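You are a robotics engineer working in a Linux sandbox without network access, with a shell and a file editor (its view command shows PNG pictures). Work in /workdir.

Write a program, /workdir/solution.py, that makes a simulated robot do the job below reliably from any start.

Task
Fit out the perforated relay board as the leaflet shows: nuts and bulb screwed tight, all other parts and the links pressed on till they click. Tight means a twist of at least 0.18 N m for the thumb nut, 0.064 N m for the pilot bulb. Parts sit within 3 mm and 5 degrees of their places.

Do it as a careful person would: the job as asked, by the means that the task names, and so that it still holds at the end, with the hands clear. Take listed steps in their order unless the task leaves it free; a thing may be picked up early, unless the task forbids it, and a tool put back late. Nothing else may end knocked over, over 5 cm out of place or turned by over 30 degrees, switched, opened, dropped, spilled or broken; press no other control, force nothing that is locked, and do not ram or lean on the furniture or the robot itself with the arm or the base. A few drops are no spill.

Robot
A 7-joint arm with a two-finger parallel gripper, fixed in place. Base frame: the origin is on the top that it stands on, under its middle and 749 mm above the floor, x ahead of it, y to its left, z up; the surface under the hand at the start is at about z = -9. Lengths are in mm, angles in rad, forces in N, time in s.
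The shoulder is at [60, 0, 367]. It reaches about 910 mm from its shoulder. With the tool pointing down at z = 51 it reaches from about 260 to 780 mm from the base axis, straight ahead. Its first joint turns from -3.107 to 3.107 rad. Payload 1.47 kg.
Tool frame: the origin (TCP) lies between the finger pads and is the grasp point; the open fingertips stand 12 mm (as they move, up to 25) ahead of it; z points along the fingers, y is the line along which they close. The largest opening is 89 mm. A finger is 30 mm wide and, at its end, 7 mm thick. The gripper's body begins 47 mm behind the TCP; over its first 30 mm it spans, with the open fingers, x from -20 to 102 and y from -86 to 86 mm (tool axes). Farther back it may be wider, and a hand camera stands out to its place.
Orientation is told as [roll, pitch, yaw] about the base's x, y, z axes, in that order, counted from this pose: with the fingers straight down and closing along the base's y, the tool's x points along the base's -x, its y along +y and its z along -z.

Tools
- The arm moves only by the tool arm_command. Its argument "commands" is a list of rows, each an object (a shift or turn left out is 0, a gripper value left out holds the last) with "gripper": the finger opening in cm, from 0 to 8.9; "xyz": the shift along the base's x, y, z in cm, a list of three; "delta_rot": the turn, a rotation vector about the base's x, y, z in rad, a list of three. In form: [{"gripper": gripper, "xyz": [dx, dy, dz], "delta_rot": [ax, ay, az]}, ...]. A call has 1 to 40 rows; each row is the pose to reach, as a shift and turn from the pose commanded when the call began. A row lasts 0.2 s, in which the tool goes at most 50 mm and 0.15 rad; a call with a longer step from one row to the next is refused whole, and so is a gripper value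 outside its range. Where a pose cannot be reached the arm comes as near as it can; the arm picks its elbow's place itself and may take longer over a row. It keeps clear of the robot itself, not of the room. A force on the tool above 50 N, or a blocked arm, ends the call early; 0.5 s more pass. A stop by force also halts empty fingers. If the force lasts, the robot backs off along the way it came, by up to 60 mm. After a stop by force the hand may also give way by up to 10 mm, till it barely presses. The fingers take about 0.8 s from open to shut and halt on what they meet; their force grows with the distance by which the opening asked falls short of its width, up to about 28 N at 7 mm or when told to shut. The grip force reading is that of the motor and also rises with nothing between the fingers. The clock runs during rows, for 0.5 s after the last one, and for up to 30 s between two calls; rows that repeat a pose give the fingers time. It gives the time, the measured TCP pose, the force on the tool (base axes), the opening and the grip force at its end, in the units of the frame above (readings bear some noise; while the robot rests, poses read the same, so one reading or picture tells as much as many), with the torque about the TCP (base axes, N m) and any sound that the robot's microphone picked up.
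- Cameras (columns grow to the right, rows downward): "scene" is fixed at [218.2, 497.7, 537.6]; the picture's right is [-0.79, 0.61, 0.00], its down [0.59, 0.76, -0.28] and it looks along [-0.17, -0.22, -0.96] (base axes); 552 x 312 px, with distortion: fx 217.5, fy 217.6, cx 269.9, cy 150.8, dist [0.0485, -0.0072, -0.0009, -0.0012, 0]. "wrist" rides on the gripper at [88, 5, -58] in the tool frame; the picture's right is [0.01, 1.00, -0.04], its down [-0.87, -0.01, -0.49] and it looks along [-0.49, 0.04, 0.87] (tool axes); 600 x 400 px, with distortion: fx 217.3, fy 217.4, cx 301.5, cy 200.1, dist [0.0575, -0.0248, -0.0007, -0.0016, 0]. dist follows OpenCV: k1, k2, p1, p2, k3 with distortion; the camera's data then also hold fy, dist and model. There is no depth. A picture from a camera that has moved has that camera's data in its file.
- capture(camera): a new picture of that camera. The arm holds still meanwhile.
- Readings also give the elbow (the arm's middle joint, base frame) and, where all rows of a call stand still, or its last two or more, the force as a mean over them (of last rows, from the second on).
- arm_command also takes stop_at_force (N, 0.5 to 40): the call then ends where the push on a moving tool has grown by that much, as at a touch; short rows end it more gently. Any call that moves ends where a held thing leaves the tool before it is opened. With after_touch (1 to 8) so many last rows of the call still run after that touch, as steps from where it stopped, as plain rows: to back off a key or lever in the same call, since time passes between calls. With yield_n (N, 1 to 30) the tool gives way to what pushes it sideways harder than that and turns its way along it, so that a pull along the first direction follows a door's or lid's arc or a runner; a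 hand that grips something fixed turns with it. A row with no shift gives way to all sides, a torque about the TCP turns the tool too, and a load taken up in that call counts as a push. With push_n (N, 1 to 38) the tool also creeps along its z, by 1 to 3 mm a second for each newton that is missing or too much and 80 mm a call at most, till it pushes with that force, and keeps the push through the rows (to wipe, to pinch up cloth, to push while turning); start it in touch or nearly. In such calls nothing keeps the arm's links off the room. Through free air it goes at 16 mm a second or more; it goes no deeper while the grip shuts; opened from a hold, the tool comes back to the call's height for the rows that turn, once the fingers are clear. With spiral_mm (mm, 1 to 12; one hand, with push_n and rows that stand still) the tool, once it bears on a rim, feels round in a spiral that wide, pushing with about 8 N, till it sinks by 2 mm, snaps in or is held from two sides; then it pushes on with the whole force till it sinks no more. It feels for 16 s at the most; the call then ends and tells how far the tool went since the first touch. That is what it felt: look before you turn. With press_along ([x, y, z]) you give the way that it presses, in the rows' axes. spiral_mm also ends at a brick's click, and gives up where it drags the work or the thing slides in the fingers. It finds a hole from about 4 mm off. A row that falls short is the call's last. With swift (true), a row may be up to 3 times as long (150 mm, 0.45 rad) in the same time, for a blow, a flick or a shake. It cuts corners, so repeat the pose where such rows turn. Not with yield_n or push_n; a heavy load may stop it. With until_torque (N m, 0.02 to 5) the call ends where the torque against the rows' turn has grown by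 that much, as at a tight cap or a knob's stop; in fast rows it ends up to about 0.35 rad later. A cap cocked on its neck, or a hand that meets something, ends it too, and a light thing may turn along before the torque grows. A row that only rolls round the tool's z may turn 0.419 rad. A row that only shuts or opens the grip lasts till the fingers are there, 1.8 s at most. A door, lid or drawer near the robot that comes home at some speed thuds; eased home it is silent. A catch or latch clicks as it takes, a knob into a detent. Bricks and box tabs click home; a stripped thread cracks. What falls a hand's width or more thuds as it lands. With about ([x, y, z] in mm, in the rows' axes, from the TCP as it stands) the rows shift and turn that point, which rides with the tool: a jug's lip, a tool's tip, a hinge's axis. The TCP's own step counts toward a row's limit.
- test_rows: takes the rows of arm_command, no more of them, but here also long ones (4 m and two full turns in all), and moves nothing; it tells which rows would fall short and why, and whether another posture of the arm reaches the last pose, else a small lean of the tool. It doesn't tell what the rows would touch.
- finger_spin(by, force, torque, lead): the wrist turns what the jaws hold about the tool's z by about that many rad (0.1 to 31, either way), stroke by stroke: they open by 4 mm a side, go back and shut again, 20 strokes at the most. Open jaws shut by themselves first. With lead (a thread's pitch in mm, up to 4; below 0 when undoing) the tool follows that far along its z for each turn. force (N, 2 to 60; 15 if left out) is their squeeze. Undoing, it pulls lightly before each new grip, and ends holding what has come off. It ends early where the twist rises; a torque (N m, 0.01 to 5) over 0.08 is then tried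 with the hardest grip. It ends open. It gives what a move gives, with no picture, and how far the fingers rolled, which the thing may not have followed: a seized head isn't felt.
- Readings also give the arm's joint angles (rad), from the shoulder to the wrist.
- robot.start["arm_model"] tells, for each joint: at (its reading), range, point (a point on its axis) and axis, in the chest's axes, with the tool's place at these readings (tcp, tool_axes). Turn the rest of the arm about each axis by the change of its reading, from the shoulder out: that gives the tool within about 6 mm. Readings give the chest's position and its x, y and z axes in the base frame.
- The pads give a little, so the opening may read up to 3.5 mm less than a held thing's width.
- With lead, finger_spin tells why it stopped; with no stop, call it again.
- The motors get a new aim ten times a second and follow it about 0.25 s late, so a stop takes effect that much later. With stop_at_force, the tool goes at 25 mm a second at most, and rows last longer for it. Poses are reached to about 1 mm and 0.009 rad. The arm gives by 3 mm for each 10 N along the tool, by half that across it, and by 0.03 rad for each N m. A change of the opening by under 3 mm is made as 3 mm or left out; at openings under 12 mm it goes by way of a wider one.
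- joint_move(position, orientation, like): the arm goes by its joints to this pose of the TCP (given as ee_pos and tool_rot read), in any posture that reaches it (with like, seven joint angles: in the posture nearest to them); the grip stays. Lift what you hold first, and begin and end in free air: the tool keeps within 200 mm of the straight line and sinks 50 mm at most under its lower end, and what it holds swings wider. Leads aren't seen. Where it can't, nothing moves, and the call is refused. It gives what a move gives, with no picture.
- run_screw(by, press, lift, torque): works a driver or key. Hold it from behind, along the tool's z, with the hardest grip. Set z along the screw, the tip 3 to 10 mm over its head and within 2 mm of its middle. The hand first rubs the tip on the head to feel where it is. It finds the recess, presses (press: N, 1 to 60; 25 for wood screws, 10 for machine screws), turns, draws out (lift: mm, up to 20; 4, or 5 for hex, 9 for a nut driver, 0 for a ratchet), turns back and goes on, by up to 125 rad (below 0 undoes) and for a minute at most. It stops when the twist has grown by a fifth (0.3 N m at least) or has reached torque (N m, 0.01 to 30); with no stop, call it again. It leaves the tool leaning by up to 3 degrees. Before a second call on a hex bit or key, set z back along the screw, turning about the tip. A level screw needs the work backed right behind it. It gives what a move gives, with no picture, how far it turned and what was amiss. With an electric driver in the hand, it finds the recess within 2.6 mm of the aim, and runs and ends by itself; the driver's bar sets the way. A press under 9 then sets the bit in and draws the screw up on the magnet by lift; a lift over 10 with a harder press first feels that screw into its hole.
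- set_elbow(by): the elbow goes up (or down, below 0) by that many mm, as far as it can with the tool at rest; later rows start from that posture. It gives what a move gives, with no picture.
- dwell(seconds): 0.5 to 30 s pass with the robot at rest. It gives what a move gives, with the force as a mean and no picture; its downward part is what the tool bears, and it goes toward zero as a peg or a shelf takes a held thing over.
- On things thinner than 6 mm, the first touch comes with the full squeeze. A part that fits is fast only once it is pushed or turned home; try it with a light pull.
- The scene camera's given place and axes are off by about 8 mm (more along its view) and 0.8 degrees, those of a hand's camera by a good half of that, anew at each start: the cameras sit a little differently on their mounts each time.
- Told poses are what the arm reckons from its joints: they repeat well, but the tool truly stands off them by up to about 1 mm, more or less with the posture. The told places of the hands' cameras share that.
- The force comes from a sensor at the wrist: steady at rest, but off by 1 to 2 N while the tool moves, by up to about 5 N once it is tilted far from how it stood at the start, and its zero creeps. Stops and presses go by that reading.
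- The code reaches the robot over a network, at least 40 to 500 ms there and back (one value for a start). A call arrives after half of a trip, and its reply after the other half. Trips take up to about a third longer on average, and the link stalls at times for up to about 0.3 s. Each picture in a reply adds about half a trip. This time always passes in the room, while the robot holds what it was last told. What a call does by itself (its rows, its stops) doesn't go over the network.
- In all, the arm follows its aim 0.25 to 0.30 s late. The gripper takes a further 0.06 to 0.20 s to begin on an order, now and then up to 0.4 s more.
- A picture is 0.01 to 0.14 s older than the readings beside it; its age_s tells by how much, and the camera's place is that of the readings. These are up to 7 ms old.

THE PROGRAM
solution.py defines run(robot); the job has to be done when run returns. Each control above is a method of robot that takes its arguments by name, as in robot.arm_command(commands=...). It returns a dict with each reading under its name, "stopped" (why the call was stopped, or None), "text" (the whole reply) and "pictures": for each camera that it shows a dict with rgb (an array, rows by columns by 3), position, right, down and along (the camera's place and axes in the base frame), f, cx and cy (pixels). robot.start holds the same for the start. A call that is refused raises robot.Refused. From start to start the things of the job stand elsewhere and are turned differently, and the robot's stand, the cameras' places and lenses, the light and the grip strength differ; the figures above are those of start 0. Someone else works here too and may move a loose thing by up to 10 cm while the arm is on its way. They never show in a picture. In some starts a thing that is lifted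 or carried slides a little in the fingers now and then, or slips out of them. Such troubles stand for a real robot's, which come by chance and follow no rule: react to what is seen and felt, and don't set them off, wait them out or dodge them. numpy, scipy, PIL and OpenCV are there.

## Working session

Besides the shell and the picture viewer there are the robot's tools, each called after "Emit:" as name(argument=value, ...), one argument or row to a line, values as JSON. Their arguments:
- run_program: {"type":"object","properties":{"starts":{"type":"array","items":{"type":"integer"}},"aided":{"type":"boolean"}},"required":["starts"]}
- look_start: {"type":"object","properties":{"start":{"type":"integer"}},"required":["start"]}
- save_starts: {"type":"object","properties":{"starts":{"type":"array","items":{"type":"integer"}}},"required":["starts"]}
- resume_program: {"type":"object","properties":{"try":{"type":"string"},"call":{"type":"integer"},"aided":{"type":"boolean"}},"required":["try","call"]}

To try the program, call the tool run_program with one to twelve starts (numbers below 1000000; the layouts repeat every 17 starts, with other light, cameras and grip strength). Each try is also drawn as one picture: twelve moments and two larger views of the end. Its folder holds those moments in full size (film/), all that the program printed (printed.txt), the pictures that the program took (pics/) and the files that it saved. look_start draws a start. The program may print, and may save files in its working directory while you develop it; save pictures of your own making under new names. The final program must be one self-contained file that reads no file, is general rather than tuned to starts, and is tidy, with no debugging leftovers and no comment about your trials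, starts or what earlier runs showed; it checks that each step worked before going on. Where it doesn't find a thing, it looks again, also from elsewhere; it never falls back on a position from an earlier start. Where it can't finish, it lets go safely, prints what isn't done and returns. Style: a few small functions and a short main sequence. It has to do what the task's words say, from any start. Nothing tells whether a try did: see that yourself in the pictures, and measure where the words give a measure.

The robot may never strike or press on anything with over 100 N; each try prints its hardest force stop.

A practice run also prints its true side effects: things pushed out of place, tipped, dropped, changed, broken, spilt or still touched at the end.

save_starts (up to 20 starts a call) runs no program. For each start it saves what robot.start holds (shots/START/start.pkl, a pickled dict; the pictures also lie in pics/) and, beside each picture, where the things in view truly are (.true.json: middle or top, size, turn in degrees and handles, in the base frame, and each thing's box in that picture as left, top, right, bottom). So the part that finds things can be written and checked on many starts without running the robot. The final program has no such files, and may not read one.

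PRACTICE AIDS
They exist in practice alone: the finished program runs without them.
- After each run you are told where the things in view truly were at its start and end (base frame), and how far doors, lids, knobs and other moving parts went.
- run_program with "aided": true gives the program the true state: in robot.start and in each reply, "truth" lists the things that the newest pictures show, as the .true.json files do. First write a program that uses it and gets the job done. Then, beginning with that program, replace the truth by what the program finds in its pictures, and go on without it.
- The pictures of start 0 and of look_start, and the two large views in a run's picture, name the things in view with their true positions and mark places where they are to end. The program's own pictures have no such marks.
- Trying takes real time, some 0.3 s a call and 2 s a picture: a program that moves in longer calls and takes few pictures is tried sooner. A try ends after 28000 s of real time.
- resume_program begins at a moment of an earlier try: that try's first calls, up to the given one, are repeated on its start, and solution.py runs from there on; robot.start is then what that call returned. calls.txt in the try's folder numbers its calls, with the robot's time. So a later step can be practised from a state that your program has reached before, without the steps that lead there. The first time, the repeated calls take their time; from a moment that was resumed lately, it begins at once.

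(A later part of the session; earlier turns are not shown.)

```bash
cd /workdir && cat src/50_arm.py src/55_board.py
```

```text
# ---------------------------------------------------------------- the arm

SHOULDER, MAST = np.array([60.0, 0.0]), np.array([-112.0, 172.0])
STAND = [box("black", (-165, 139), (-132, 218), (62, 116)), peg("black", 117, -20, 12), peg("black", 100, 0, 62)], np.eye(4)
STAND_ROOM = [box("black", (-165, 141), (-133, 219), (-30, 106))], np.eye(4)  # what the hand keeps out of
WRIST = (0, 0, -247)  # in the tool's frame
LEVERS = np.array([500, 500, 500, 450, 250, 250, 120])  # about how far each joint moves the hand for a rad
GIVE = np.array([0.25, 0.25, 0.38])  # how far the tool gives way for each newton
OPEN, RELEASE = 88.0, 2.5  # the widest opening, and how far each finger goes back to let go


def azimuth(point):
    return np.arctan2(*(point[:2] - SHOULDER)[::-1])


def inner_limit(height):
    """How near to the shoulder's axis the upright tool moves freely at that height."""
    return 220 + 0.7 * np.clip(height - 130, 0, 200)


def within(point, inset=0.0):
    """The point, moved that far inside the range of the upright tool."""
    radius = np.clip(norm(point[:2] - SHOULDER), max(inner_limit(0) + inset, inner_limit(point[2] + 20)), 745 - inset)
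    side = min(azimuth(point), 1.8 - inset / radius)
    return np.r_[SHOULDER + radius * np.array([np.cos(side), np.sin(side)]), point[2]]


def under_wrist(pose):
    """Where the TCP would be if the tool hung straight down from the wrist."""
    return apply(pose, WRIST) + WRIST


def upright(point, spin=0.0):
    """The tool pointing down at a point, its camera turned by spin from the side away from the arm."""
    return shift(*point[:3]) @ turn(z=azimuth(point) + spin) @ DOWN


def raised(pose, height):
    """The pose itself if it is that high and not too near to the shoulder, or else one above it that is."""
    point = under_wrist(pose)
    rise = max(height - pose[2, 3], inner_limit(point[2]) - 2 - norm(point[:2] - SHOULDER))
    return shift(*within(point + [0, 0, rise], rise / 5) - point) @ pose if rise > 0 else pose


def between(start, end, step=45.0, swing=0.14):
    """Poses along the straight way from start to end, one for each row."""
    way, spin = end[:3, 3] - start[:3, 3], rotvec(inv(start) @ end)
    count = int(np.ceil(max(norm(way) / step, norm(spin) / swing, 1e-6)))
    return [shift(*way * k / count) @ start @ turn(*spin * k / count) for k in range(1, count + 1)]


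def stages(start, end, leg):
    """Joint angles from start to end, which move the hand by at most that much from one to the next."""
    return np.linspace(start, end, 2 + int(norm((end - start) * LEVERS) / leg))


def path_through(stops):
    return [pose for a, b in zip(stops, stops[1:]) if not np.allclose(a, b, atol=1e-3) for pose in between(a, b)]


@lru_cache(64)
def hand_points(width, slack=0.0, step=4.0):
    """Points of the hand, in the tool's frame, as it opens from a width by the slack on each side."""
    points = []
    for spans, coarse in zip(hand(width), (1, 2, 2, 3, 3, 3, 7, 7, 7)):
        spans[1, 1] += slack
        points.append(grid(*(np.linspace(a, b, 2 + int((b - a) / step / coarse)) for a, b in spans)).reshape(-1, 3))
    return np.vstack([np.vstack(points) * [1, side, 1] for side in SIDES])


def clearance(points, things, enough, upward=1):
    """How far the points keep from the things, up to enough; room above a thing counts upward times."""
    for solids, pose in things:
        corners = apply(pose, corners_of(solids))
        near = apply(inv(pose), points[((points > corners.min(0) - enough) & (points < corners.max(0) + enough)).all(1)])
        for solid in solids if len(near) else ():
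            planes = solid.planes / norm(solid.planes[:, :3] @ pose[:3, :3].T / [1, 1, upward])[:, None]
            enough = min(enough, (near @ planes[:, :3].T + planes[:, 3]).max(1).min())
            if enough <= 0:
                return 0
    return enough


def from_under(pose, load):
    """The nearest pose beside this one at which the load is not under the overhang of the robot's stand."""
    poses = (shift(*way * distance) @ pose for distance in range(0, 400, 3) for way in np.array([(1, 0), (0, 1), (0, -1)]))
    return next(pose for pose in poses if clearance(apply(pose, load), [STAND_ROOM], 3) >= 3)


def relief(things, floor):
    """A function that tells how far points have to rise to pass freely over the things and the floor's height."""
    def cells(points):
        return np.int32(np.clip(points[:, :2] / 4 + 250.5, 0, 499))

    heights = np.full((500, 500), floor, np.float32)
    shapes = [apply(pose, solid.corners) for solids, pose in things for solid in solids]
    for corners in sorted(shapes, key=lambda shape: shape[:, 2].max()):
        cv2.fillConvexPoly(heights, cv2.convexHull(cells(corners)), max(corners[:, 2].max(), floor))
    heights = cv2.dilate(heights, cv2.getStructuringElement(cv2.MORPH_ELLIPSE, (7, 7))).T + 15
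    return lambda points: (heights[tuple(cells(points).T)] - points[:, 2]).max()


class Arm:
    """Moves the tool to absolute poses and keeps the latest readings."""

    def __init__(self, robot):
        self.robot, self.model = robot, robot.start["arm_model"]
        self.chest = shift(*robot.start["chest position"])
        self.mount, self.zero = np.eye(4), np.zeros(3)
        self.owed, self.popped = 0, False  # how many clicks are yet to be heard; whether something came loose
        self.misses = []  # poses at which something went wrong
        self.read(robot.start)

    def read(self, reply):
        self.reply = reply
        self.aim = self.pose = shift(*reply["ee_pos"])
        self.pose[:3, :3] = Rotation.from_euler("xyz", reply["tool_rot"]).as_matrix() @ TOOL_ZERO[:3, :3]
        self.gap, self.force = reply["finger_gap"], reply["wrist_force"] - self.zero
        self.joints = np.array(reply["joint angles"])
        return reply

    def call(self, control, **arguments):
        try:
            reply = getattr(self.robot, control)(**arguments)
        except self.robot.Refused as refusal:
            raise Trouble(refusal) from refusal
        sounds = "".join(re.findall("heard.*", reply["text"]))
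        self.owed = max(self.owed + sounds.count("pop") - sounds.count("snap"), 0)
        self.popped = bool(self.owed) and (self.popped or "pop" in sounds)
        return self.read(reply) if "ee_pos" in reply else reply

    def rows(self, poses, gap=None, **options):
        """Runs through the poses, and notes the commanded pose that the next rows count from."""
        for first in range(0, len(poses), 40):
            start, batch = self.aim, poses[first:first + 40]
            commands = [{"xyz": ((pose - start)[:3, 3] / 10).tolist(), "delta_rot": rotvec(pose @ inv(start)).tolist(),
                         **({} if gap is None else {"gripper": float(np.clip(gap, 0, OPEN)) / 10})} for pose in batch]
            reply = self.call("arm_command", commands=commands, **options)
            if "on the row's line" in reply["text"]:
                way = unit((batch[-1] - start)[:3, 3])
                self.aim = shift(*way * (way @ (self.pose - start)[:3, 3])) @ start
            if reply["stopped"] or "out of reach" in reply["text"] or "push_n" in options:
                break
            self.aim = batch[-1]
        return self.reply

    def move(self, pose, gap=None, step=45.0, rest=1, **options):
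        return self.rows(between(self.aim, pose, step) + [pose] * rest, gap, **options)

    def grip(self):
        """Shuts the fingers, and again if a jolt has halted them."""
        for _ in range(3):
            if not self.rows([self.aim], 0)["stopped"]:
                break

    def lift(self, distance):
        return self.move(shift(z=distance) @ self.aim, step=8, rest=0)

    def lower(self, distance):
        """Goes down from free air until something is touched; forces count from here."""
        self.zero = self.zero + self.force
        return self.move(shift(z=-distance) @ self.aim, step=1, rest=0, stop_at_force=4)

    def press(self, force, done):
        """Pushes down in small steps, steering against drift but yielding to side forces; tells whether that force did it."""
        line = self.aim
        for _ in range(16):
            if done() or self.force[2] > force - 1.5:
                break
            drift = np.clip((line - self.pose)[:2, 3] + GIVE[:2] * self.force[:2], -1.5, 1.5)
            aim = nudge(np.r_[0.8 * drift, -min(GIVE[2] * (force - self.force[2]), 2), 0.7 * rotvec(line @ inv(self.pose))])
            if self.move(shift(*self.aim[:3, 3]) @ aim @ shift(*-self.aim[:3, 3]) @ self.aim, step=0.45, rest=0)["stopped"]:
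                break
        result = done()
        if norm(self.force) > 3:
            self.move(shift(*(self.pose - line)[:3, 3] - 0.1 * GIVE * self.force) @ line, step=2.5)
            self.ease()
        return result

    def ease(self):
        """Gives way until the tool is all but free of load."""
        for _ in range(4):
            if norm(self.force - [0, 0, 2]) > 3:
                self.move(shift(*np.clip(0.8 * GIVE * (self.force - [0, 0, 2]), -2, 2)) @ self.aim, step=2)
                self.aim = self.pose

    def forward(self, joints):
        """The tool's pose at these joint angles, and each joint's axis and a point on it."""
        pose, axes, points = self.chest, [], []
        for angle, axis, point in zip(joints - self.model["at"], np.array(self.model["axis"]), np.array(self.model["point"])):
            axes.append(pose[:3, :3] @ axis)
            points.append(apply(pose, point))
            pose = pose @ shift(*point) @ turn(*axis * angle) @ shift(*-point)
        tool = shift(*self.model["tcp"])
        tool[:3, :3] = np.array(self.model["tool_axes"]).T
        return pose @ tool, np.array(axes), np.array(points)

    def solve(self, pose, joints, margins=0.0):
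        """The joint angles near these that reach the pose, or None."""
        low, high = (np.array(self.model["range"]) + np.outer(margins, [1, -1])).T
        swivel = joints[2]
        for _ in range(40):
            high[2] = max(swivel, np.interp(joints[3], [1.9, 2.9], [2.3, 0.3]))  # the folded forearm must pass the shoulder
            joints = np.clip(joints, low, high)
            tool, axes, points = self.forward(joints)
            error = np.r_[(pose - tool)[:3, 3] / 300, rotvec(pose @ inv(tool))]
            if norm(error) < 1e-3:
                return joints
            slopes = np.c_[np.cross(axes, tool[:3, 3] - points) / 300, axes].T
            step = np.linalg.pinv(slopes) @ error
            slopes[:, (joints <= low) & (step < 0) | (joints >= high) & (step > 0)] = 0
            step = slopes.T @ np.linalg.solve(slopes @ slopes.T + 1e-4 * np.eye(6), error)
            joints = joints + step * min(1, 0.4 / norm(step))
        return None

    def posture(self, pose):
        """Joint angles that reach the pose with the elbow high and the arm clear of its column and mast, or None."""
        point = under_wrist(pose)
        side, outside = azimuth(point), norm(point[:2] - SHOULDER) > inner_limit(point[2]) - 2
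        seed = np.array([min(side, 1.3), 0.3, max(side - 1.3, 0), 2.2, 0, 0.6, wrap(side - heading(pose))])
        joints = self.solve(pose, seed, [.1, .1, .1, .03, .1, .1, .04]) if outside else None
        if joints is None:
            return None
        points = self.forward(joints)[2][:, :2]
        return joints if norm(np.linspace(points[1:], points[:-1]) - MAST).min() > 118 and norm(points[4] - SHOULDER) > 124 else None

    def reaches(self, pose):
        """Whether the tool gets to the pose from above."""
        return self.posture(pose) is not None and self.posture(raised(pose, pose[2, 3] + 40)) is not None

    def sweep(self, start, end):
        """The tool's poses as the joints go evenly from start to end."""
        return [self.forward(joints)[0] for joints in stages(start, end, 25)]

    def swing(self, pose, joints):
        """Goes to the pose by the joints."""
        angles = Rotation.from_matrix((pose @ TOOL_ZERO)[:3, :3]).as_euler("xyz")
        try:
            self.call("joint_move", position=pose[:3, 3].tolist(), orientation=angles.tolist(), like=joints.tolist())
            self.aim = self.pose if self.reply["stopped"] else pose
        except Trouble:
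            self.rows(path_through([self.aim, *self.sweep(self.joints, joints)[1:-1], pose]) + [pose])
        self.check_at(pose)

    def check_at(self, pose):
        """Makes sure that the tool is at the pose. If the arm is cramped, it stretches out to be free for the next try."""
        stopped = self.reply["stopped"]
        if "left the tool" in (stopped or ""):
            raise Trouble("it has slipped out of the fingers")
        if stopped or norm((pose - self.pose)[:3, 3]) > 15:
            self.misses.append(pose)
            point = under_wrist(self.pose)
            if not stopped:
                self.move(shift(*within(point + [0, 0, 20], 130) - point) @ self.pose, step=5, stop_at_force=5)
            raise Trouble(f"the arm did not get there ({stopped or 'out of reach'})")

    def creep(self, pose, gap=None):
        """Goes straight to the pose, ready to stop at a touch."""
        if not np.allclose(self.aim, pose) or gap is not None and abs(gap - self.gap) > 1:
            self.move(pose, gap, stop_at_force=10)
            self.check_at(pose)

    def route(self, pose, seeds, bow, rise_of):
        """The stops of a way to the pose that is bowed outward by that much, each as low as it may be, with its joint angles."""
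        stops, low = [self.aim], min(self.aim[2, 3], pose[2, 3])
        for k, seed in enumerate(seeds[1:-1], 1):
            tool = self.forward(seed)[0]
            stops.append(shift(*unit(tool[:2, 3] - SHOULDER) * bow * np.sin(PI * k / (len(seeds) - 1)), low - tool[2, 3]) @ tool)
        heights = np.full(len(seeds), low - 1)
        for _ in range(15):
            tools, before = [raised(*pair) for pair in zip([*stops, pose], heights)], heights.copy()
            postures = [self.solve(*pair) for pair in zip(tools[:-1], seeds)] + [self.posture(tools[-1])]
            for k, ends in enumerate(zip(postures, postures[1:])):
                level = min(tools[k][2, 3], tools[k + 1][2, 3])
                rises = [(level, 15)] if any(end is None for end in ends) else [(tool[2, 3], rise_of(tool)) for tool in self.sweep(*ends)]
                needed = max((max(z, level) + rise + 2 for z, rise in rises if rise > 0), default=-np.inf)
                heights[k:k + 2] = np.maximum(heights[k:k + 2], needed)
            if (heights == before).all():
                return list(zip(tools, postures))
        return []

    def travel(self, pose, floor, things=(STAND_ROOM,), gap=None, load=()):
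        """Goes to the pose over the floor's height and the things. A load goes by the way that keeps it lowest."""
        def exposure(stops):
            places = np.array([self.aim, *(tool for tool, _ in stops), pose])[:, :3, 3]
            return norm(np.diff(places, axis=0)) @ (places[1:, 2] + places[:-1, 2] - 2 * floor) if stops else np.inf

        points, rise_of = np.vstack([hand_points(self.gap, 0, 8), *load]), relief(things, floor)
        postures = (self.posture(raised(pose, pose[2, 3] + rise)) for rise in range(0, 200, 15))
        last = next((joints for joints in postures if joints is not None), self.joints)
        leg, bows = (70, range(-150, 151, 50)) if len(load) else (700, [0])
        way = min((self.route(pose, stages(self.joints, last, leg), bow, lambda tool: rise_of(apply(tool, points))) for bow in bows),
                  key=exposure)
        if not way:
            self.misses.append(pose)
            raise Trouble("there is no free way")
        if way[0][0] is not self.aim:
            self.move(way[0][0], step=25, rest=0)
            self.check_at(way[0][0])
        for stop in way[1:]:
            self.swing(*stop)
        self.creep(pose, gap)

    def look(self):
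        return View(self.call("capture", camera="wrist")["pictures"]["wrist"], self.pose, self.gap, self.mount)

    def look_from(self, pose, floor):
        self.travel(pose, floor)
        return self.look()

# ---------------------------------------------------------------- finding the board

def spot_board(views):
    """The rough pose of the board's top: the grey rectangle with table all round it."""
    points = grid(np.arange(-100, 800, 4), np.arange(-700, 700, 4), [5])[:, :, 0]
    near = abs(norm(points[..., :2]) - 370) < 170
    maps = []
    for view in views:
        logs = np.log(view.sample(smooth(view.rgb, 1.5), points) + 5)
        logs -= np.nanmedian(logs[near], 0)
        grey = np.clip((logs[..., 2] - logs[..., 0]) / 0.1 - 1, -1, 1)
        maps.append(np.where(logs.mean(2) > -0.6, grey, 0))
    greyness, best = sum(maps).astype(np.float32), (-np.inf,)
    for yaw in np.arange(-PI, 0, 0.03):
        x, y = abs(grid(*[np.arange(-248, 249, 4)] * 2) @ turn(z=yaw)[:2, :2]).transpose(2, 0, 1)
        edge = np.maximum(x - 172, y - 124)
        score = cv2.filter2D(greyness, -1, (edge < -6) - 2.0 * (abs(edge - 20) < 14), borderType=cv2.BORDER_CONSTANT)
        best = max(best, (score.max(), yaw, score.argmax()))
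    pose = shift(*points.reshape(-1, 3)[best[2]]) @ turn(z=best[1])
    return pose if inv(pose)[1, 3] < 0 else pose @ turn(z=PI)


def dark_spots(view, plane):
    """The small dark spots that the view shows on a plane, in the plane's x and y."""
    points = grid(np.arange(-200, 200, .8), np.arange(-160, 160, .8), [0])[:, :, 0]
    grey = np.log(view.sample(view.rgb.mean(2), apply(plane, points)) + 10)
    depth = np.nan_to_num(smooth(grey, 3) - smooth(grey, 1.5))
    i, j = np.nonzero(((depth == ndimage.maximum_filter(depth, 7)) & (depth > 0.015))[1:-1, 1:-1])
    middle = depth[i + 1, j + 1]
    offsets = [(a - b) / (2 * (a + b - 2 * middle) - 1e-9)
               for a, b in ((depth[i, j + 1], depth[i + 2, j + 1]), (depth[i + 1, j], depth[i + 1, j + 2]))]
    return points[i + 1, j + 1, :2] + 0.8 * np.transpose(offsets)


def find_holes(view, plane):
    """The pixels of the board's holes and their places on the board."""
    def pixels(spots):
        return view.project(apply(plane, np.insert(spots, 2, 0, -1)))

    spots = dark_spots(view, plane)
    z = spots @ [1, 1j]
    waves = np.outer(2 * PI / PITCH / np.arange(.8, 1.25, .005), np.exp(1j * np.arange(-.15, .15, .005))).ravel()
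    phases = np.outer(waves, z[::4])
    wave = waves[np.argmax(abs(np.exp(1j * phases.real).sum(1)) + abs(np.exp(1j * phases.imag).sum(1)))]
    index = np.c_[(wave * z).real, (wave * z).imag]
    index = (index - np.angle(np.exp(1j * index).sum(0))) / (2 * PI) + 40
    for limit in (0.3, 0.2, 0.15, 0.12):
        good = (norm(index - index.round()) < limit) & (abs(index - 40).max(1) < 39)
        if good.sum() < 400:
            raise Trouble("the board's holes are not in view")
        warp = cv2.findHomography(spots[good], index[good].round())[0]
        index = cv2.perspectiveTransform(spots[None], warp)[0]
    spots, index = spots[good], index[good].round().astype(int)
    nodes = pixels(cv2.perspectiveTransform(grid(range(81), range(81)), inv(warp)))
    votes = np.float32(-0.3) * (abs(nodes - view.centre) < view.centre - 12).all(2)
    votes[tuple(index.T)] = 1
    counts = cv2.matchTemplate(votes, np.ones(HOLES, np.float32), cv2.TM_CCORR)
    index = index - np.unravel_index(counts.argmax(), counts.shape) - (HOLES - 1) / 2
    inside = (abs(index) < HOLES / 2).all(1)
    return pixels(spots[inside]), np.insert(index[inside] * PITCH, 2, 0, 1)


def board_in_camera(view, plane):
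    """The pose of a board of nominal size in the camera's frame."""
    pixels, places = find_holes(view, plane)
    fit = least_squares(lambda step: (view.project(apply(plane @ nudge(step), places)) - pixels).ravel(),
                        np.zeros(6), loss="soft_l1", f_scale=0.2)
    return inv(view.pose) @ plane @ nudge(fit.x)


def calibrate(views, plane, height):
    """The pose of the board's top, the size of all things and the error of the camera's mount."""
    seen = [board_in_camera(view, plane) for view in views]

    def misfit(x):
        errors = [x[:6] / [5, 5, 5, .01, .01, .01], x[9:11] / 0.001, [(plane[2, 3] + x[8] - height) / 0.2]]
        for view, board in zip(views, seen):
            sized = shift(*board[:3, 3] * x[12]) @ board
            error = inv(plane @ nudge(x[6:12])) @ view.told @ nudge(x) @ sized
            errors += [error[:3, 3] / 0.3, rotvec(error) / 0.0015]
        return np.concatenate(errors)

    fit = least_squares(misfit, np.zeros(13), loss="soft_l1", f_scale=3, x_scale="jac")
    return plane @ nudge(fit.x[6:12]), 1 + fit.x[12], nudge(fit.x)


def leaflet(left, right, foot=0.0):
    """The room that the leaflet takes up as it leans back from its foot."""
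    size = right - left
    return [box("white", (left - 4, right + 4), (foot - 4 + 0.577 * z, foot + 0.47 * size), (z, z + size / 25))
            for z in size * np.arange(0, 0.63, 0.04)]


def find_leaflet(views, table):
    """The leaflet's solids and pose, from the edges along which its front and its sides meet the table."""
    def edge(frame, xs, ys):
        points = apply(frame, grid(xs, ys, [0])[:, :, 0])
        hues = np.array([view.sample(image, points) for view, image in zip(views, images)])
        strengths = norm(np.nansum(np.clip(hues[:, :, 4:] - hues[:, :, :-4], -0.15, 0.15), (0, 1)))
        return strengths.max(), ys[strengths.argmax() + 2], frame

    images = [np.where(np.isinf(view.fingers)[..., None], view.hues / np.float32([3, 1, 1]), np.nan) for view in views]
    _, foot, pose = best_of(edge(table @ turn(z=yaw), range(-200, 140, 4), range(150, 240)) for yaw in np.arange(-.1, .1, .008))
    left, right = (edge(pose @ turn(z=-PI / 2), range(-foot - 150, -foot, 3), xs)[1] for xs in (range(-310, -180), range(110, 260)))
    return leaflet(left, right, foot), pose


def find_board(arm, reach):
    """Looks for the board, feels its height and sets the camera right; gives its pose, its size and the table's tint."""
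    arm.move(shift(z=max(0, 350 - arm.pose[2, 3])) @ arm.pose, 0)
    sides = np.array([0.8, 0, -0.8]) * np.copysign(1, arm.pose[1, 3])
    board = spot_board([arm.look_from(upright(shift(*SHOULDER) @ turn(z=side) @ [reach, 0, 350, 1]), 305) for side in sides])
    views = [arm.look_from(upright(within(apply(board, (x, 0, 0)), 45), spin) @ turn(y=lean) @ shift(z=-distance), 50)
             for x, spin, lean, distance in ((0, -2.1, .45, 170), (-70, -1.1, 0, 80), (0, 0, -.25, 120),
                                             (0, 1.1, .45, 170), (70, 2.1, 0, 80))]
    heights = []
    for x in (70, -70):
        arm.travel(upright(apply(board, (x, 20, 55))), 45)
        if not arm.lower(55)["stopped"]:
            raise Trouble("the board is not where it seemed")
        heights.append(arm.pose[2, 3] - fingertip(arm.gap))
    board, size, arm.mount = calibrate(views, board, np.mean(heights))
    return board, size, table_tint(views, board, size)
```

```bash
cd /workdir && cat src/60_bench.py src/70_plan.py
```

```text
# ---------------------------------------------------------------- the bench: where things are, and moving among them

SURVEY = [(-400, 1, (-170, -50, 70, 180)), (-220, -1, (160, 70, -50, -170)), (0, -1, (-150, -30, 100)),
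          (220, 1, (-170, -50, 70, 160)), (400, -1, (180, 70, -50, -170))]  # each: x, the camera's side, and the ys
TABLE, SLOT = (570, 310), 38  # how far the table is searched along the board's x and y; the spacing of the links' rack
FLAT, RACKED, ASKEW = ((4, 4, rise, lean, lean, .15) for rise, lean in ((.3, .002), (1, .03), (4, .2)))  # doubts of a pose
STILL = (2, 2, .1, .001, .001, .01)
ASIDE = sorted([(0, 0, z) for z in range(0, 150, 15)]  # where else to look from, the nearest first
               + [apply(turn(z=k * PI / 4), (r, 0, z)) for r, k, z in product(range(20, 200, 20), range(8), range(0, 150, 30))],
               key=lambda step: norm(step[:2]) + step[2])


class Bench:
    """Knows the board and the parts, looks at them and moves the hand among them."""

    def __init__(self, arm, board, size, tint):
        self.arm, self.size, self.tint = arm, size, tint
        self.board, *self.parts = kit(size)
        self.board.pose, self.table = board, board @ shift(z=-BOARD[2])
        self.hold, self.board.done, self.leaflet = None, True, (leaflet(-280, 225, 185), self.table)

    def things(self, *left_out):
        """The solids and pose of all that stands on the table, without the racks."""
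        known = [part for part in (self.board, *self.parts) if part.pose is not None and part not in left_out]
        return [self.leaflet, *((part.solids, part.pose) for part in known)]

    def racks(self):
        return [([box("wood", *part.rack[:2], np.array([0, part.rack[2]]) - part.rack[3])], part.rack_pose)
                for part in self.parts if part.rack_pose is not None]

    def obstacles(self, *left_out):
        table, mast = box("wood", 900, 900, (-99, 0)), peg("black", 45, 0, 1000, *MAST)
        return [([table], self.table), ([mast], np.eye(4)), STAND_ROOM, *self.things(*left_out), *self.racks()]

    def go(self, pose, gap=None):
        """Takes the empty hand to the pose; on a long way it keeps above all loose parts, wherever they may be."""
        far = norm((pose - self.arm.pose)[:2, 3]) > 120
        tallest = max((part.corners[:, 2].max() for part in self.parts if not (part.mounted or part.rack[3])), default=0)
        self.arm.travel(pose, self.table[2, 3] + far * tallest, self.obstacles(), gap)

    def carry(self, pose):
        arm, load = self.arm, self.hold.points()
        arm.creep(from_under(arm.aim, load))
        arm.travel(from_under(pose, load), self.table[2, 3], self.obstacles(self.hold.part), load=load)
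        arm.creep(pose)

    def look(self):
        view = self.arm.look()
        read_hues(view, self.board.pose, self.size, self.tint)
        return view

    def look_at(self, point, spin, distance, back, lean=0.0):
        """Looks at a point from the nearest free pose to the one that is that far above it and back from it."""
        points, things = hand_points(self.arm.gap, 0, 12), self.obstacles()
        for step in ASIDE:
            pose = upright(within(within(point) + step)) @ turn(y=lean) @ turn(z=-spin) @ shift(-back, 0, -distance)
            if clearance(apply(pose, points), things, 20) >= 20 and self.arm.reaches(pose):
                self.go(pose)
                return self.look()
        raise Trouble("there is no place to look from")

    def look_down(self, point, side=1):
        lean = np.clip((norm(point[:2] - SHOULDER) - 290) / 300, 0, 0.35)
        return self.look_at(np.r_[point[:2], self.table[2, 3] + 150], 0.8 * side, 0, 65, lean)

    def close_ups(self, part):
        """Views of the part from three sides."""
        length, top = max(abs(part.corners[:, 0]).max() - 40, 0), apply(part.pose, part.corners)[:, 2].max()
        return some(self.look_at, [(np.r_[apply(part.pose, part.middle + [k * length, 0, 0])[:2], top], 1.8 * k, 45, 45 - 30 * abs(k))
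                                   for k in np.array([-1, 0, 1]) * np.copysign(1, self.arm.joints[6])])

    def sights(self, views, things):
        """Each view with the depth of what may hide a part in it."""
        return [(view, np.minimum(view.fingers, depth_of(view, [STAND, *things]))) for view in views]

    def refine(self, part, pose, views, *doubts):
        """How well a loose part fits the views, and its pose. Each doubt but the first counts only if it fits clearly better."""
        views = sorted(views, key=lambda view: norm((view.pose - pose)[:2, 3]))[:5]
        sights, best = self.sights(views, self.things(part) + self.racks()), (-np.inf, pose)
        for doubt in doubts:
            middle = shift(*apply(pose, part.middle))
            quality, fitted = match(sights, moved(part.solids, inv(middle) @ pose), middle, doubt)
            pose = fitted @ inv(middle) @ pose
            best = (quality, pose) if quality > best[0] + 0.05 else best
        return best[0] * np.clip(colouring(sights, part.solids, best[1]) / 0.55, 0.14, 1), best[1]

    def settle(self, part, pose, views):
        """Notes the pose of a part that stands as it was laid out; tells how well it fits the views."""
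        quality, part.pose = self.refine(part, pose, views, RACKED if part.rack[3] else FLAT)
        part.rack_pose = part.pose if part.rack[3] else None
        return quality

    def refine_seated(self, part):
        """Notes how a mounted part is shifted on the board or leans on its host; tells how far its top is off."""
        top = np.array([0, 0, part.spots[0][2][2]])
        quality, pose = match(self.sights(self.close_ups(part), self.things(part)), part.solids, part.pose,
                              [2, 2, 2, .04, .04, 1e-4 if part.folds == ROUND else .05])
        if quality < 0.2:
            return np.full(3, np.inf)
        pose = inv(part.goal) @ pose
        x, y, z = apply(pose, top) - top
        part.pose = part.goal @ (shift(x, y) if part.host is self.board else turn(-y / top[2], x / top[2])) @ turn(z=heading(pose))
        return np.array([x, y, z])

    def overview(self):
        return some(self.look_down, [(apply(self.table, (x, y, 0)), side) for x, side, ys in SURVEY for y in ys])

    def find_group(self, parts, views):
        """Finds one part, or several that stand in a row in any order."""
        sights, found = self.sights(views, self.things(*parts)), []
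        slots = [shift(x=(k - (len(parts) - 1) / 2) * SLOT * self.size) for k in range(len(parts))]
        for order in permutations(slots):
            row = [solid for part, slot in zip(parts, order) for solid in moved(part.solids, slot)]
            score, pose = next(search(sights, row, shift(z=parts[0].rack[3]), 2 * PI / parts[0].folds, self.table, TABLE))
            found.append((score, pose @ np.array(order)))
        for part, pose in zip(parts, best_of(found)[1]):
            self.settle(part, pose, views)

    def survey(self):
        """Looks over the whole table and finds the parts: large ones first, and last the row of links."""
        views, links = self.overview(), [part for part in self.parts if part.name.endswith("link")]
        self.leaflet = find_leaflet(views, self.table)
        for part in sorted(self.parts, key=lambda part: round(ConvexHull(part.corners).volume))[::-1]:
            if part not in links:
                self.find_group([part], views)
        self.find_group(links, views)
        bulb, carrier = self.parts[-2:]
        bulb.pose = bulb.rack_pose = shift(*bulb.pose[:3, 3]) @ turn(z=heading(carrier.pose))

    def ground_under(self, part):
        return shift(*apply(part.pose, part.middle)[:2], self.table[2, 3])

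    def confirm(self, part):
        """Looks closely at a part; tells whether it still stands as it was laid out."""
        views, score, pose = self.close_ups(part), 1, part.pose
        if not part.rack[3]:
            score, pose = next(search(self.sights(views, self.things(part, self.board)), part.solids, part.rests[0], 2 * PI,
                                      self.ground_under(part), (16, 16)))
        return score > 0.3 and self.settle(part, pose, views) > 0.27

    def guesses(self, part, views, ground, reach, count):
        """Scores and poses, best first, for a part that has strayed: that many for each way in which it can lie."""
        bases = [base for base in (self.board, self.parts[0], part.host) if base is not part]
        sights, tops = self.sights(views, self.things(part, *bases)), [(base.solids, base.pose) for base in bases] + self.racks()
        found = [islice(search(sights, part.solids, rest, 2 * PI, ground, reach, tops), count) for rest in part.rests]
        return sorted(chain(*found), key=lambda guess: -guess[0])

    def examine(self, part):
        """Looks closely at where a strayed part may be; gives the best fit, trusted less for each try in vain there."""
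        views = self.close_ups(part)
        poses = [pose for _, pose in self.guesses(part, views, self.ground_under(part), (25, 25), 1)]
        poses += [pose for pose in (part.pose, part.rack_pose, part.goal @ shift(z=3))
                  if pose is not None and norm((pose - part.pose)[:2, 3]) < 40]
        fits = [self.refine(part, pose, views, FLAT, ASKEW) for pose in poses]
        quality, pose = best_of((quality + 0.03 * (tilt(pose) < 0.3), pose) for quality, pose in fits)
        return quality * 0.85 ** sum(norm((pose - tried)[:3, 3]) < 10 for tried in part.tries), pose

    def seek(self, part, views, ground, reach):
        """Examines the likeliest places that the views show, and the part's last one; tells whether it is found."""
        places, fits, last = [], [], part.pose
        for _, pose in self.guesses(part, views, ground, reach, 3):
            if all(norm(apply(pose, part.middle) - apply(place, part.middle)) > 25 for place in places):
                places.append(pose)
        for part.pose in (*places[:3], last):
            fits.append(self.examine(part))
            if fits[-1][0] > 0.5:
                break
        _, part.pose = best_of([(0.28, last), *fits])
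        return part.pose is not last

    def locate(self, part):
        """Measures the part, looking for it first nearby and then everywhere if it has strayed; tells whether it is found."""
        ground = self.ground_under(part)
        part.strayed = part.strayed or not self.confirm(part)
        if not part.strayed:
            return True
        views = some(self.look_down, [(apply(ground @ turn(z=k * PI / 2), (70, 0, 0)), (-1) ** k) for k in range(4)])
        return self.seek(part, views, ground, (170, 170)) or self.seek(part, self.overview(), self.table, TABLE)

    def free_spot(self, part):
        """A point just over the table with room round it, well within reach of a leaning hand."""
        things = self.things(part) + self.racks()
        spots = apply(self.table, grid(range(-440, 441, 30), range(-250, 141, 30), [8]).reshape(-1, 3))
        return max((spot for spot in spots if azimuth(spot) < 1.4),
                   key=lambda spot: clearance(spot[None], things, 75) + 0.3 * clearance(spot + [(0, 0, 35)], things, 120, 4)
                   - 0.3 * abs(norm(spot[:2] - SHOULDER) - 430) - 0.03 * norm(spot - part.pose[:3, 3]))

    def stopovers(self, part):
        """Choices of poses in which to set a part down, in its rack or on a free spot; the most upright first."""
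        spot = self.free_spot(part)
        places = [shift(*spot) @ turn(z=azimuth(spot) + k * PI / 4) for k in (1, 3, 5, 7)]
        rests = part.rests[0], turn(y=0.3) @ part.rests[0], *part.rests[1:]
        choices = [[pose for place in places for pose in part.alike(place @ rest)]
                   for rest in rests if tilt(rest) < tilt(part.pose) + 0.25]
        return choices if part.rack_pose is None else [part.alike(part.rack_pose), *choices]

    def shows(self, view, part):
        """Whether the view shows the part where it was thought to be, or cannot tell."""
        quality, pose = self.refine(part, part.pose, [view], STILL)
        return quality == 0 or quality > 0.1 and norm((pose - part.pose)[:3, 3]) < 3.5

    def waiting(self, part):
        """The parts after this one that stand loose on the table."""
        return [other for other in self.parts[self.parts.index(part) + 1:] if not (other.rack[3] or other.mounted)]

    def check_around(self, part):
        """Makes sure of the later parts that stand near this one or near its way to the board."""
        others, points = self.waiting(part), np.linspace(part.goal[:3, 3], part.pose[:3, 3], 4)[1::2]
        for k, point in enumerate(points):
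            distances = [norm(points[:, :2] - other.pose[:2, 3]) for other in others]
            near = [other for other, distance in zip(others, distances) if distance.argmin() == k and distance[k] < 170]
            view = self.look_down(point, -np.copysign(1, self.arm.joints[6])) if near else None
            for other in near:
                if not self.shows(view, other):
                    self.locate(other)

    def check_host(self, host):
        """Measures a part that is to take another, unless it is fast on the board and has taken one already."""
        proven = host.host is self.board and any(part.mounted and part.host is host for part in self.parts)
        if host is not self.board and not proven:
            self.refine_seated(host)


# ---------------------------------------------------------------- choosing a grip

@dataclass
class Hold:
    """A way to hold a part, with the tool's poses where it is taken and where it may be put."""
    part: Part
    width: float
    grasp: np.ndarray  # the tool's pose in the part's frame
    take: np.ndarray
    puts: tuple
    slack: float  # how far each finger stands off the part before it is taken
    rough: bool = False  # whether the part may turn as the fingers shut

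    def overlap(self, tool):
        """How far the tool must rise from this pose to have the fingers above the part."""
        return apply(tool, self.points())[:, 2].max() - apply(tool, hand_points(self.width))[:, 2].min()

    def points(self):
        """Points of the part's box in the tool's frame."""
        spans = zip(self.part.corners.min(0), self.part.corners.max(0))
        return apply(inv(self.grasp), grid(*(np.linspace(a, b, 2 + int((b - a) / 12)) for a, b in spans)).reshape(-1, 3))


def strain(tool):
    """How awkward a pose of the tool is for the arm."""
    return 8 * tilt(tool @ DOWN) ** 2 + (wrap(heading(tool) - azimuth(tool[:3, 3])) / 2.4) ** 4


def grasps_of(grips, frame, flips, poses):
    """The ways to use the grips that keep the fingers pointing downward at all the poses: least cost, cost, width and grasp."""
    for rank, (axis, width, point, depth) in enumerate(grips):
        for flip, pitch in product(flips, np.radians(range(-180, 180, 6))):
            grasp = frame @ shift(*point) @ turn(z=flip + axis + PI / 2) @ DOWN @ turn(y=pitch)
            leans = np.array([min(tilt(pose @ grasp @ DOWN) for pose in choices) for choices in poses])
            ideal = 0 if depth else 13 * np.sign(pitch)  # leaning fingertips press with their corner
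            for offset, share in product((0, 4, -4, 8, -8, 11, -11, 13, -13), (1, 0.5, 0)) if leans.max() < 1.25 else ():
                cost = 0.4 * rank + ((offset - ideal) / 10) ** 2 + 0.7 * (1 - share) ** 2
                yield cost + 8 * leans @ leans, cost, width, grasp @ shift(offset, 0, share * depth - fingertip(width))


def stance(arm, tools, width, slacks, things, limit):
    """The cheapest of these tool poses that is free and in reach: its cost, the pose and the fingers' slack."""
    best = limit, None, None
    for tool in sorted(tools, key=strain):
        if strain(tool) >= best[0]:
            break
        if clearance(apply(tool, hand_points(width, min(slacks))), things, 1, 4) < 1:
            continue
        room, slack = best_of((clearance(apply(tool, hand_points(width, slack)), things, min(slack + 1.5, 6), 4), slack)
                              for slack in slacks)
        cost = strain(tool) + 8 / room - 8 / min(max(slacks) + 1.5, 6)
        cost += sum(3 * np.exp(-norm(np.r_[(tool - miss)[:2, 3] / 30, rotvec(tool @ inv(miss)) / 0.4]) ** 2) for miss in arm.misses)
        if cost < best[0] and arm.reaches(tool):
            best = cost, tool, slack
    return best


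def plan(bench, part, grips, *goals, level=None):
    """The best hold that takes the part to each goal, or None. A goal is a choice of poses.

    Rough grips are told in a level frame instead of the part's own.
    """
    best, limit, things, rough = None, 40, bench.obstacles(part), level is not None
    starts, frame = ([part.pose], inv(part.pose) @ level) if rough else (part.alike(part.pose), np.eye(4))
    flips = (0, PI) if len(starts) == 1 else (0,)
    for least, cost, width, grasp in sorted(grasps_of(grips, frame, flips, (starts, *goals)), key=lambda way: way[0]):
        if least >= limit:
            break
        if clearance(hand_points(width + 4) - [0, 0, 4], [(part.solids, inv(grasp))], 1.5) < 1.5:
            continue
        take_cost, take, slack = stance(bench.arm, starts @ grasp, width, (7, 4.5, 2.5), things, limit - cost)
        cost += take_cost
        put_costs, puts, _ = zip(*(stance(bench.arm, goal @ grasp, width, (RELEASE,), things, limit - cost) for goal in goals))
        if all(tool is not None for tool in (take, *puts)) and cost + sum(put_costs) < limit:
            best, limit = Hold(part, width, grasp, take, puts, slack, rough), cost + sum(put_costs)
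    return best


def rough_plan(bench, part):
    """The best hold across the part's outline as it lies, good only for taking it to a free spot, or None."""
    corners = apply(part.pose, part.corners)
    level = shift(*apply(part.pose, part.middle)) @ turn(z=np.radians(cv2.minAreaRect(np.float32(corners[:, :2]))[2]))
    height, grips = level[2, 3] - corners[:, 2].min(), []
    for axis in np.arange(8) * PI / 8:
        way = turn(z=axis)[:3, 0]
        spans = apply(inv(level), corners) @ way
        grips.append((axis, np.ptp(spans), way * (spans.min() + spans.max()) / 2, 0.7 * height))
    grips = sorted((grip for grip in grips if grip[1] < OPEN - 8), key=lambda grip: grip[1])
    goal = shift(*bench.free_spot(part)) @ [shift(z=height) @ turn(z=k * PI / 2) @ inv(level) @ part.pose for k in range(4)]
    return plan(bench, part, grips, goal, level=level)
```

```bash
cd /workdir && cat src/80_work.py
```

```text
# ---------------------------------------------------------------- handling the parts

def check_held(bench):
    if not max(bench.hold.width - 4.5, 1) < bench.arm.gap < bench.hold.width + 2.5:
        raise Trouble("it is not in the fingers as it should be")


def pick(bench, hold):
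    arm, part = bench.arm, hold.part
    above = shift(z=hold.overlap(hold.take) + 8) @ hold.take
    bench.go(shift(z=22) @ above, max(hold.width + 2 * hold.slack, 12))
    if not bench.shows(bench.look(), part):
        raise Trouble("it has moved")
    arm.move(above, rest=2)
    stopped = all(arm.move(hold.take, step=step, rest=2, stop_at_force=5)["stopped"] for step in (3, 1))
    if stopped and norm((arm.pose - hold.take)[:3, 3]) > 4:
        arm.misses.append(hold.take)
        arm.move(above, step=8)
        raise Trouble("something is in the fingers' way")
    if np.ptp(apply(part.pose, part.corners)[:, 2]) < 6:
        arm.lower(2)
    arm.grip()
    bench.hold = hold
    if hold.rough:
        hold.width = arm.gap + 1
    check_held(bench)
    arm.lift(16)
    check_held(bench)


def release(bench):
    arm, hold, bench.hold = bench.arm, bench.hold, None
    arm.rows([arm.aim], max(hold.width + 2 * RELEASE, arm.gap + 3))
    arm.lift(hold.overlap(arm.aim) + 15)


def set_down(bench, tool):
    arm, hold = bench.arm, bench.hold
    if norm((arm.pose - tool)[:3, 3]) > 4:
        offer(bench, tool, insist=bool(hold.part.rack[3]))
    hold.part.pose = arm.pose @ inv(hold.grasp)
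    release(bench)


def let_go(bench):
    """Puts what is still in the fingers back where it was taken, or notes where it fell."""
    arm, hold = bench.arm, bench.hold
    if hold:
        arm.grip()
        if arm.gap > 1:
            hold.width = arm.gap + 1
            set_down(bench, hold.take)
        else:
            hold.part.pose = shift(*(arm.pose - hold.take)[:2, 3]) @ hold.take @ inv(hold.grasp)
            bench.hold = None
            arm.lift(40)


def slide(bench):
    """How far the held part has slid down in the fingers, as the camera sees it."""
    view, hold = bench.arm.look(), bench.hold
    pose = view.tool @ inv(hold.grasp)
    doubt = [*(0.7 - 0.55 * abs(hold.grasp[:2, 1])), 4, .003, .003, .003]
    fits = [match([(view, view.fingers)], hold.part.solids, shift(z=z) @ pose, doubt, (3, 2, 1.5, 1, 1)) for z in (0, -5, -10)]
    quality, drop = best_of((quality - 0.01 * abs(pose - seen)[2, 3], (pose - seen)[2, 3]) for quality, seen in fits)
    return drop if quality > 0.1 and drop > 2 else 0


def offer(bench, tool, insist):
    """Lowers the held part onto its pegs or into its holes, leaning and feeling round if it insists; tells whether it is in."""
    arm, part = bench.arm, bench.hold.part
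    (rim, inside), owed = part.entry, arm.owed

    def entered():
        return arm.pose[2, 3] < tool[2, 3] + inside or arm.owed < owed

    bench.carry(shift(z=rim + 20) @ tool)
    check_held(bench)
    if not arm.move(shift(z=rim + 9) @ tool, step=4, rest=2, stop_at_force=5)["stopped"]:
        arm.lower(rim + 20)
    check_held(bench)
    if not entered():
        inside += slide(bench)
    if entered() or not insist:
        return entered()
    if arm.press(part.forces[0], entered):
        return True
    stop = arm.rows([arm.aim] * 8, push_n=8, press_along=[0, 0, -1], spiral_mm=3.5)["stopped"]
    inside += 3.5 if "sank" in (stop or "") else 1.5
    arm.ease()
    return entered() and norm((arm.pose - tool)[:2, 3]) < 4.5


def mount(bench):
    """Carries the held part to its seat and presses it on."""
    arm, puts, part = bench.arm, bench.hold.puts, bench.hold.part
    arm.owed = int(part.clicks)
    for tool, insist in [(tool, False) for tool in puts[1:]] + [(tool, True) for tool in puts]:
        if offer(bench, tool, insist):
            break
        arm.lift(15)
    else:
        arm.misses += puts
        raise Trouble("it does not go on")
    if arm.owed and part.forces[1]:
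        lowest = min(arm.pose[2, 3], tool[2, 3]) - 4
        arm.press(part.forces[1], lambda: not arm.owed or arm.pose[2, 3] < lowest)
        if arm.owed and (arm.pose - tool)[2, 3] - slide(bench) > part.entry[1] + 1:
            arm.lift(20)
            raise Trouble("it does not go down")
    part.pose, part.mounted = part.goal, True
    release(bench)


def press_on(bench, part, spots):
    """Presses on a mounted part with the fingertips until all has clicked."""
    arm, hold = bench.arm, plan(bench, part, spots, part.alike(part.pose))
    if hold:
        tool = hold.puts[0]
        bench.go(shift(z=hold.overlap(tool) + 23) @ tool, hold.width)
        arm.move(shift(z=9) @ tool, step=4, rest=2, stop_at_force=5)
        arm.lower(14)
        arm.press(PUSH + 2, lambda: not arm.owed or arm.pose[2, 3] < tool[2, 3] - 6)
        arm.lift(hold.overlap(tool) + 15)


def latch(bench, part):
    """Presses home the part if it has not clicked, and whatever has popped loose near it; tells whether all is fast."""
    mounted = [other for other in bench.parts if other.mounted and other.clicks]
    mounted.sort(key=lambda other: (other not in (part, part.host), norm((other.pose - part.pose)[:3, 3])))
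    for count, order in ((2, 1), (5, -1)):
        for other in mounted[:count]:
            if bench.arm.popped or bench.arm.owed and other is part:
                press_on(bench, other, other.spots[::order])
    return not bench.arm.owed


def screw(bench, part):
    """Turns the part, which stands on its thread, until it is tight; tells whether it got so."""
    arm, (torque, lead), (_, width, point, depth) = bench.arm, part.thread, part.grips[0]
    point = apply(part.goal, point + [0, 0, 4])
    lean = np.arcsin(max(inner_limit(0) - 15 - norm(point[:2] - SHOULDER), 0) / WRIST[2])
    tool = upright(point) @ turn(y=lean) @ shift(z=depth - fingertip(width))
    for _ in range(8):
        bench.go(shift(z=45) @ tool, width + 12)
        arm.move(tool, step=4, rest=2, stop_at_force=5)
        stop = arm.call("finger_spin", by=25, torque=torque, lead=lead)["stopped"] or ""
        arm.rows([arm.aim], width + 12)
        arm.lift(50)
        if "twist" in stop or "jaws" in stop:
            break
        latch(bench, part)
    return "twist" in stop


def make_room(bench, part):
    """Takes the loose part that crowds this one most, if there is any, to a free spot."""
    def distance(other):
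        return clearance(apply(part.pose, part.corners), [(other.solids, other.pose)], 45)

    other = min(bench.waiting(part), key=distance, default=None)
    if other and distance(other) < 45 and bench.locate(other):
        hold = plan(bench, other, other.grips, bench.stopovers(other)[0])
        if hold:
            pick(bench, hold)
            set_down(bench, hold.puts[0])


def fetch(bench, part):
    """Picks the part up; tells whether that hold suits its seat. A square part may need a quarter turn there."""
    goals = part.alike(part.goal)
    ways, seat = [[poses] for poses in bench.stopovers(part)], [goals[::2], goals[1::2]] if part.folds == 4 else [goals]
    ways.insert(int(tilt(part.pose) > 0.5), seat)
    ways.insert(len(ways) if len(part.tries) % 3 else 0, None)
    for way in ways:
        hold = plan(bench, part, part.grips, *way) if way else rough_plan(bench, part)
        if hold:
            pick(bench, hold)
            part.tries = ()
            return way is seat
    make_room(bench, part)
    raise Trouble("there is no way to hold it")


def fasten(bench, part):
    """Makes the part fast and looks it over; a click or a tight thread counts for more than the look."""
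    tight = bool(part.thread) and screw(bench, part)
    latched = latch(bench, part)
    in_place = norm(bench.refine_seated(part) * [1, 1, 0.6]) < 3
    part.done = latched and (tight if part.thread else part.clicks or in_place)
    part.mounted = part.done or tight
    if not (part.done and in_place):
        raise Trouble("it is not fast" if in_place else "it is not seen in its place")


def fit(bench, part):
    """Takes the part to its seat and makes it fast; one that lies badly is only stood up, to be taken anew."""
    let_go(bench)
    if not part.mounted:
        bench.check_host(part.host)
        bench.check_around(part)
        if not bench.locate(part):
            raise Trouble("it is not to be found")
        part.strayed, part.tries = True, (*part.tries, part.pose)
        if part.seated and len(part.tries) % 2:
            part.pose, part.mounted = part.goal, True
        elif fetch(bench, part):
            mount(bench)
        else:
            set_down(bench, bench.hold.puts[0])
            return
    fasten(bench, part)


def set_up(arm, reach):
    bench = Bench(arm, *find_board(arm, reach))
    bench.survey()
    return bench


def withdraw(bench):
    if bench.hold:
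        bench.arm.lower(200)
        release(bench)
    bench.arm.move(raised(bench.arm.aim, bench.table[2, 3] + 250))


def run(robot):
    arm = Arm(robot)
    bench = attempt(set_up, arm, 390) or attempt(set_up, arm, 480)
    if not bench:
        print("Not done: any of the steps, as the board was not found")
        return
    for part in bench.parts:
        for _ in range(8):
            if (part.needs or part.host).done and not part.done:
                print("Fitting the", part.name)
                attempt(fit, bench, part)
                attempt(let_go, bench)
    attempt(withdraw, bench)
    left = [part.name for part in bench.parts if not part.done]
    print("Not done: " + ", ".join(left) if left else "All parts are fitted.")
```

```bash
cd /workdir && cat dev/x_drop.py && cat dev/part.py && cat dev/st.py && cat dev/mv.py && ls runs/026_start124 | head -20
```

```text
# ---- dev: lets parts fall on the way, to practise the recovery
_swing = Arm.swing; _travel = Arm.travel; _DROPPED = set(); _RNG = []; _AT = []
def _arming(self, pose, *a, **k):
    h = BENCH and BENCH[0].hold; _AT[:] = []
    if not _RNG: _RNG.append(np.random.default_rng(int(abs(sum(self.robot.start["ee_pos"])) * 10)))
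    d = norm((pose - self.pose)[:2, 3])
    if h and h.part.name not in _DROPPED and d > 60:
        _DROPPED.add(h.part.name)
        if _RNG[0].random() < DROP.get(h.part.name.split()[-1], DROP[""]): _AT[:] = pose, d * _RNG[0].uniform(.05, .95)
    return _travel(self, pose, *a, **k)
def _dropping(self, pose, joints):
    if _AT and norm((pose - _AT[0])[:2, 3]) < _AT[1]:
        rng = _RNG[0]; _AT[:] = []; h = BENCH[0].hold
        stop = self.joints + (joints - self.joints) * rng.uniform(.05, .6); tool = self.forward(stop)[0]
        _swing(self, tool, stop)
        self.rows((between(tool, pose, rng.uniform(8, 22)) + [pose] * 2)[:3], self.gap + 14)
        dbg("FORCED DROP", f1(apply(inv(BENCH[0].table), tool[:3, 3]).round()))
        raise Trouble("dropped")
    return _swing(self, pose, joints)
Arm.swing = _dropping; Arm.travel = _arming
DROP = {"": .2, "rail": .2, "relay": .25, "link": .15, "nut": .25, "block": .25}
import re,sys
def show(run,name,n=600,after=True):
    L=[l[5:].strip() for l in open('/workdir/runs/%s/log.txt'%run) if l.startswith('   #')]; on=False; out=[]
    for l in L:
        m=re.match(r'===== (.*) call (\d+)',l)
        if m: on=m[1]==name; l='@'+m[2]
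        if not on or re.match('shows .* True|REFUSED|PRINT dropped',l): continue
        l=re.sub(r'^plan [a-z ]*[a-z] (w\d|None)',r'\1',l); l=re.sub(r'^refine ([a-z ]*) (s.* terr (\([^)]*\)|-)) .*',r'R \2',l)
        out.append(l.replace('PRINT ','!').replace('lean ','').replace('-0.0','0').replace('.0 ',' ').replace('.0)',')').replace('FORCED ',''))
    s=';'.join(out)
    if after and 'DROP' in s: s=s[s.index('DROP'):]
    print(run[-2:],name+':',s[:n])
if __name__=='__main__':
    for a in sys.argv[3:]:
        st,name=a.split(':'); show(sys.argv[1]+'_start'+st,name,abs(int(sys.argv[2])),int(sys.argv[2])>0)
# exec this: bench(run, call) rebuilds a Bench from a saved state
import pickle,os,numpy as np,sys,glob,re,time
exec(open('/workdir/dev/mock.py').read().split("os.makedirs")[0])
exec(''.join(open(f).read() for f in sorted(glob.glob('/workdir/src/*.py'))))
np.set_printoptions(precision=2,suppress=True,linewidth=200)
def states(run): return [(int(c),n) for n,c in re.findall(r'===== (.*) call (\d+)',open('/workdir/runs/%s/log.txt'%run).read())]
def bench_at(run,call):
    s=pickle.load(open('/workdir/runs/%s/state%04d.pkl'%(run,call),'rb')); arm=Arm(Robot(0)); arm.mount=s['mount']
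    b=Bench(arm,s['board'],s['size'],s['tint'])
    for p,d in zip(b.parts,s['parts']): p.__dict__.update(d)
    if 'leaflet' in s: b.leaflet=[Solid('white',c) for c in s['leaflet'][0]],s['leaflet'][1]
    else: b.leaflet=leaflet(-227,210,195),b.table
    b.by={p.name:p for p in b.parts}; return b
def view_at(b,run,call):
    d=pickle.load(open('/workdir/runs/%s/v%04d.pkl'%(run,call),'rb')); p=dict(d['picture']); p['rgb']=cv2.imdecode(p['rgb'],-1)
    v=View(p,d['tool'],d['gap'],b.arm.mount); v.truth=d['truth']; v.call=call; read_hues(v,b.board.pose,b.size,b.tint); return v
def calls(run,a,z): return [c for c in sorted(int(f[-8:-4]) for f in glob.glob('/workdir/runs/%s/v*.pkl'%run)) if a<=c<=z]
# python3 dev/mv.py RUN call... -> tmp/a.png montage of the views
import sys,pickle,cv2,numpy as np,glob
run=sys.argv[1]; have=sorted(int(f[-8:-4]) for f in glob.glob('/workdir/runs/%s/v*.pkl'%run)); ims=[]
for c in map(int,sys.argv[2:]):
    c=min(h for h in have if h>=c); im=cv2.imdecode(pickle.load(open('/workdir/runs/%s/v%04d.pkl'%(run,c),'rb'))['picture']['rgb'],-1)[...,::-1]
    im=np.uint8(255*(im/255.)**.75).copy(); cv2.putText(im,str(c),(5,20),0,.7,(0,255,255),2); ims.append(im)
w=2 if len(ims)<=4 else 3; ims+=[ims[0]*0]*(-len(ims)%w)
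if w==3: ims=[cv2.resize(i,(510,340),interpolation=cv2.INTER_AREA) for i in ims]
cv2.imwrite('/workdir/tmp/a.png',np.vstack([np.hstack(ims[k:k+w]) for k in range(0,len(ims),w)]))
calls.txt
film
film.png
log.txt
marks.txt
pics
printed.txt
solution.py
state0085.pkl
state0115.pkl
state0123.pkl
state0159.pkl
state0214.pkl
state0270.pkl
state0313.pkl
state0355.pkl
state0402.pkl
state0454.pkl
state0502.pkl
state0556.pkl
```

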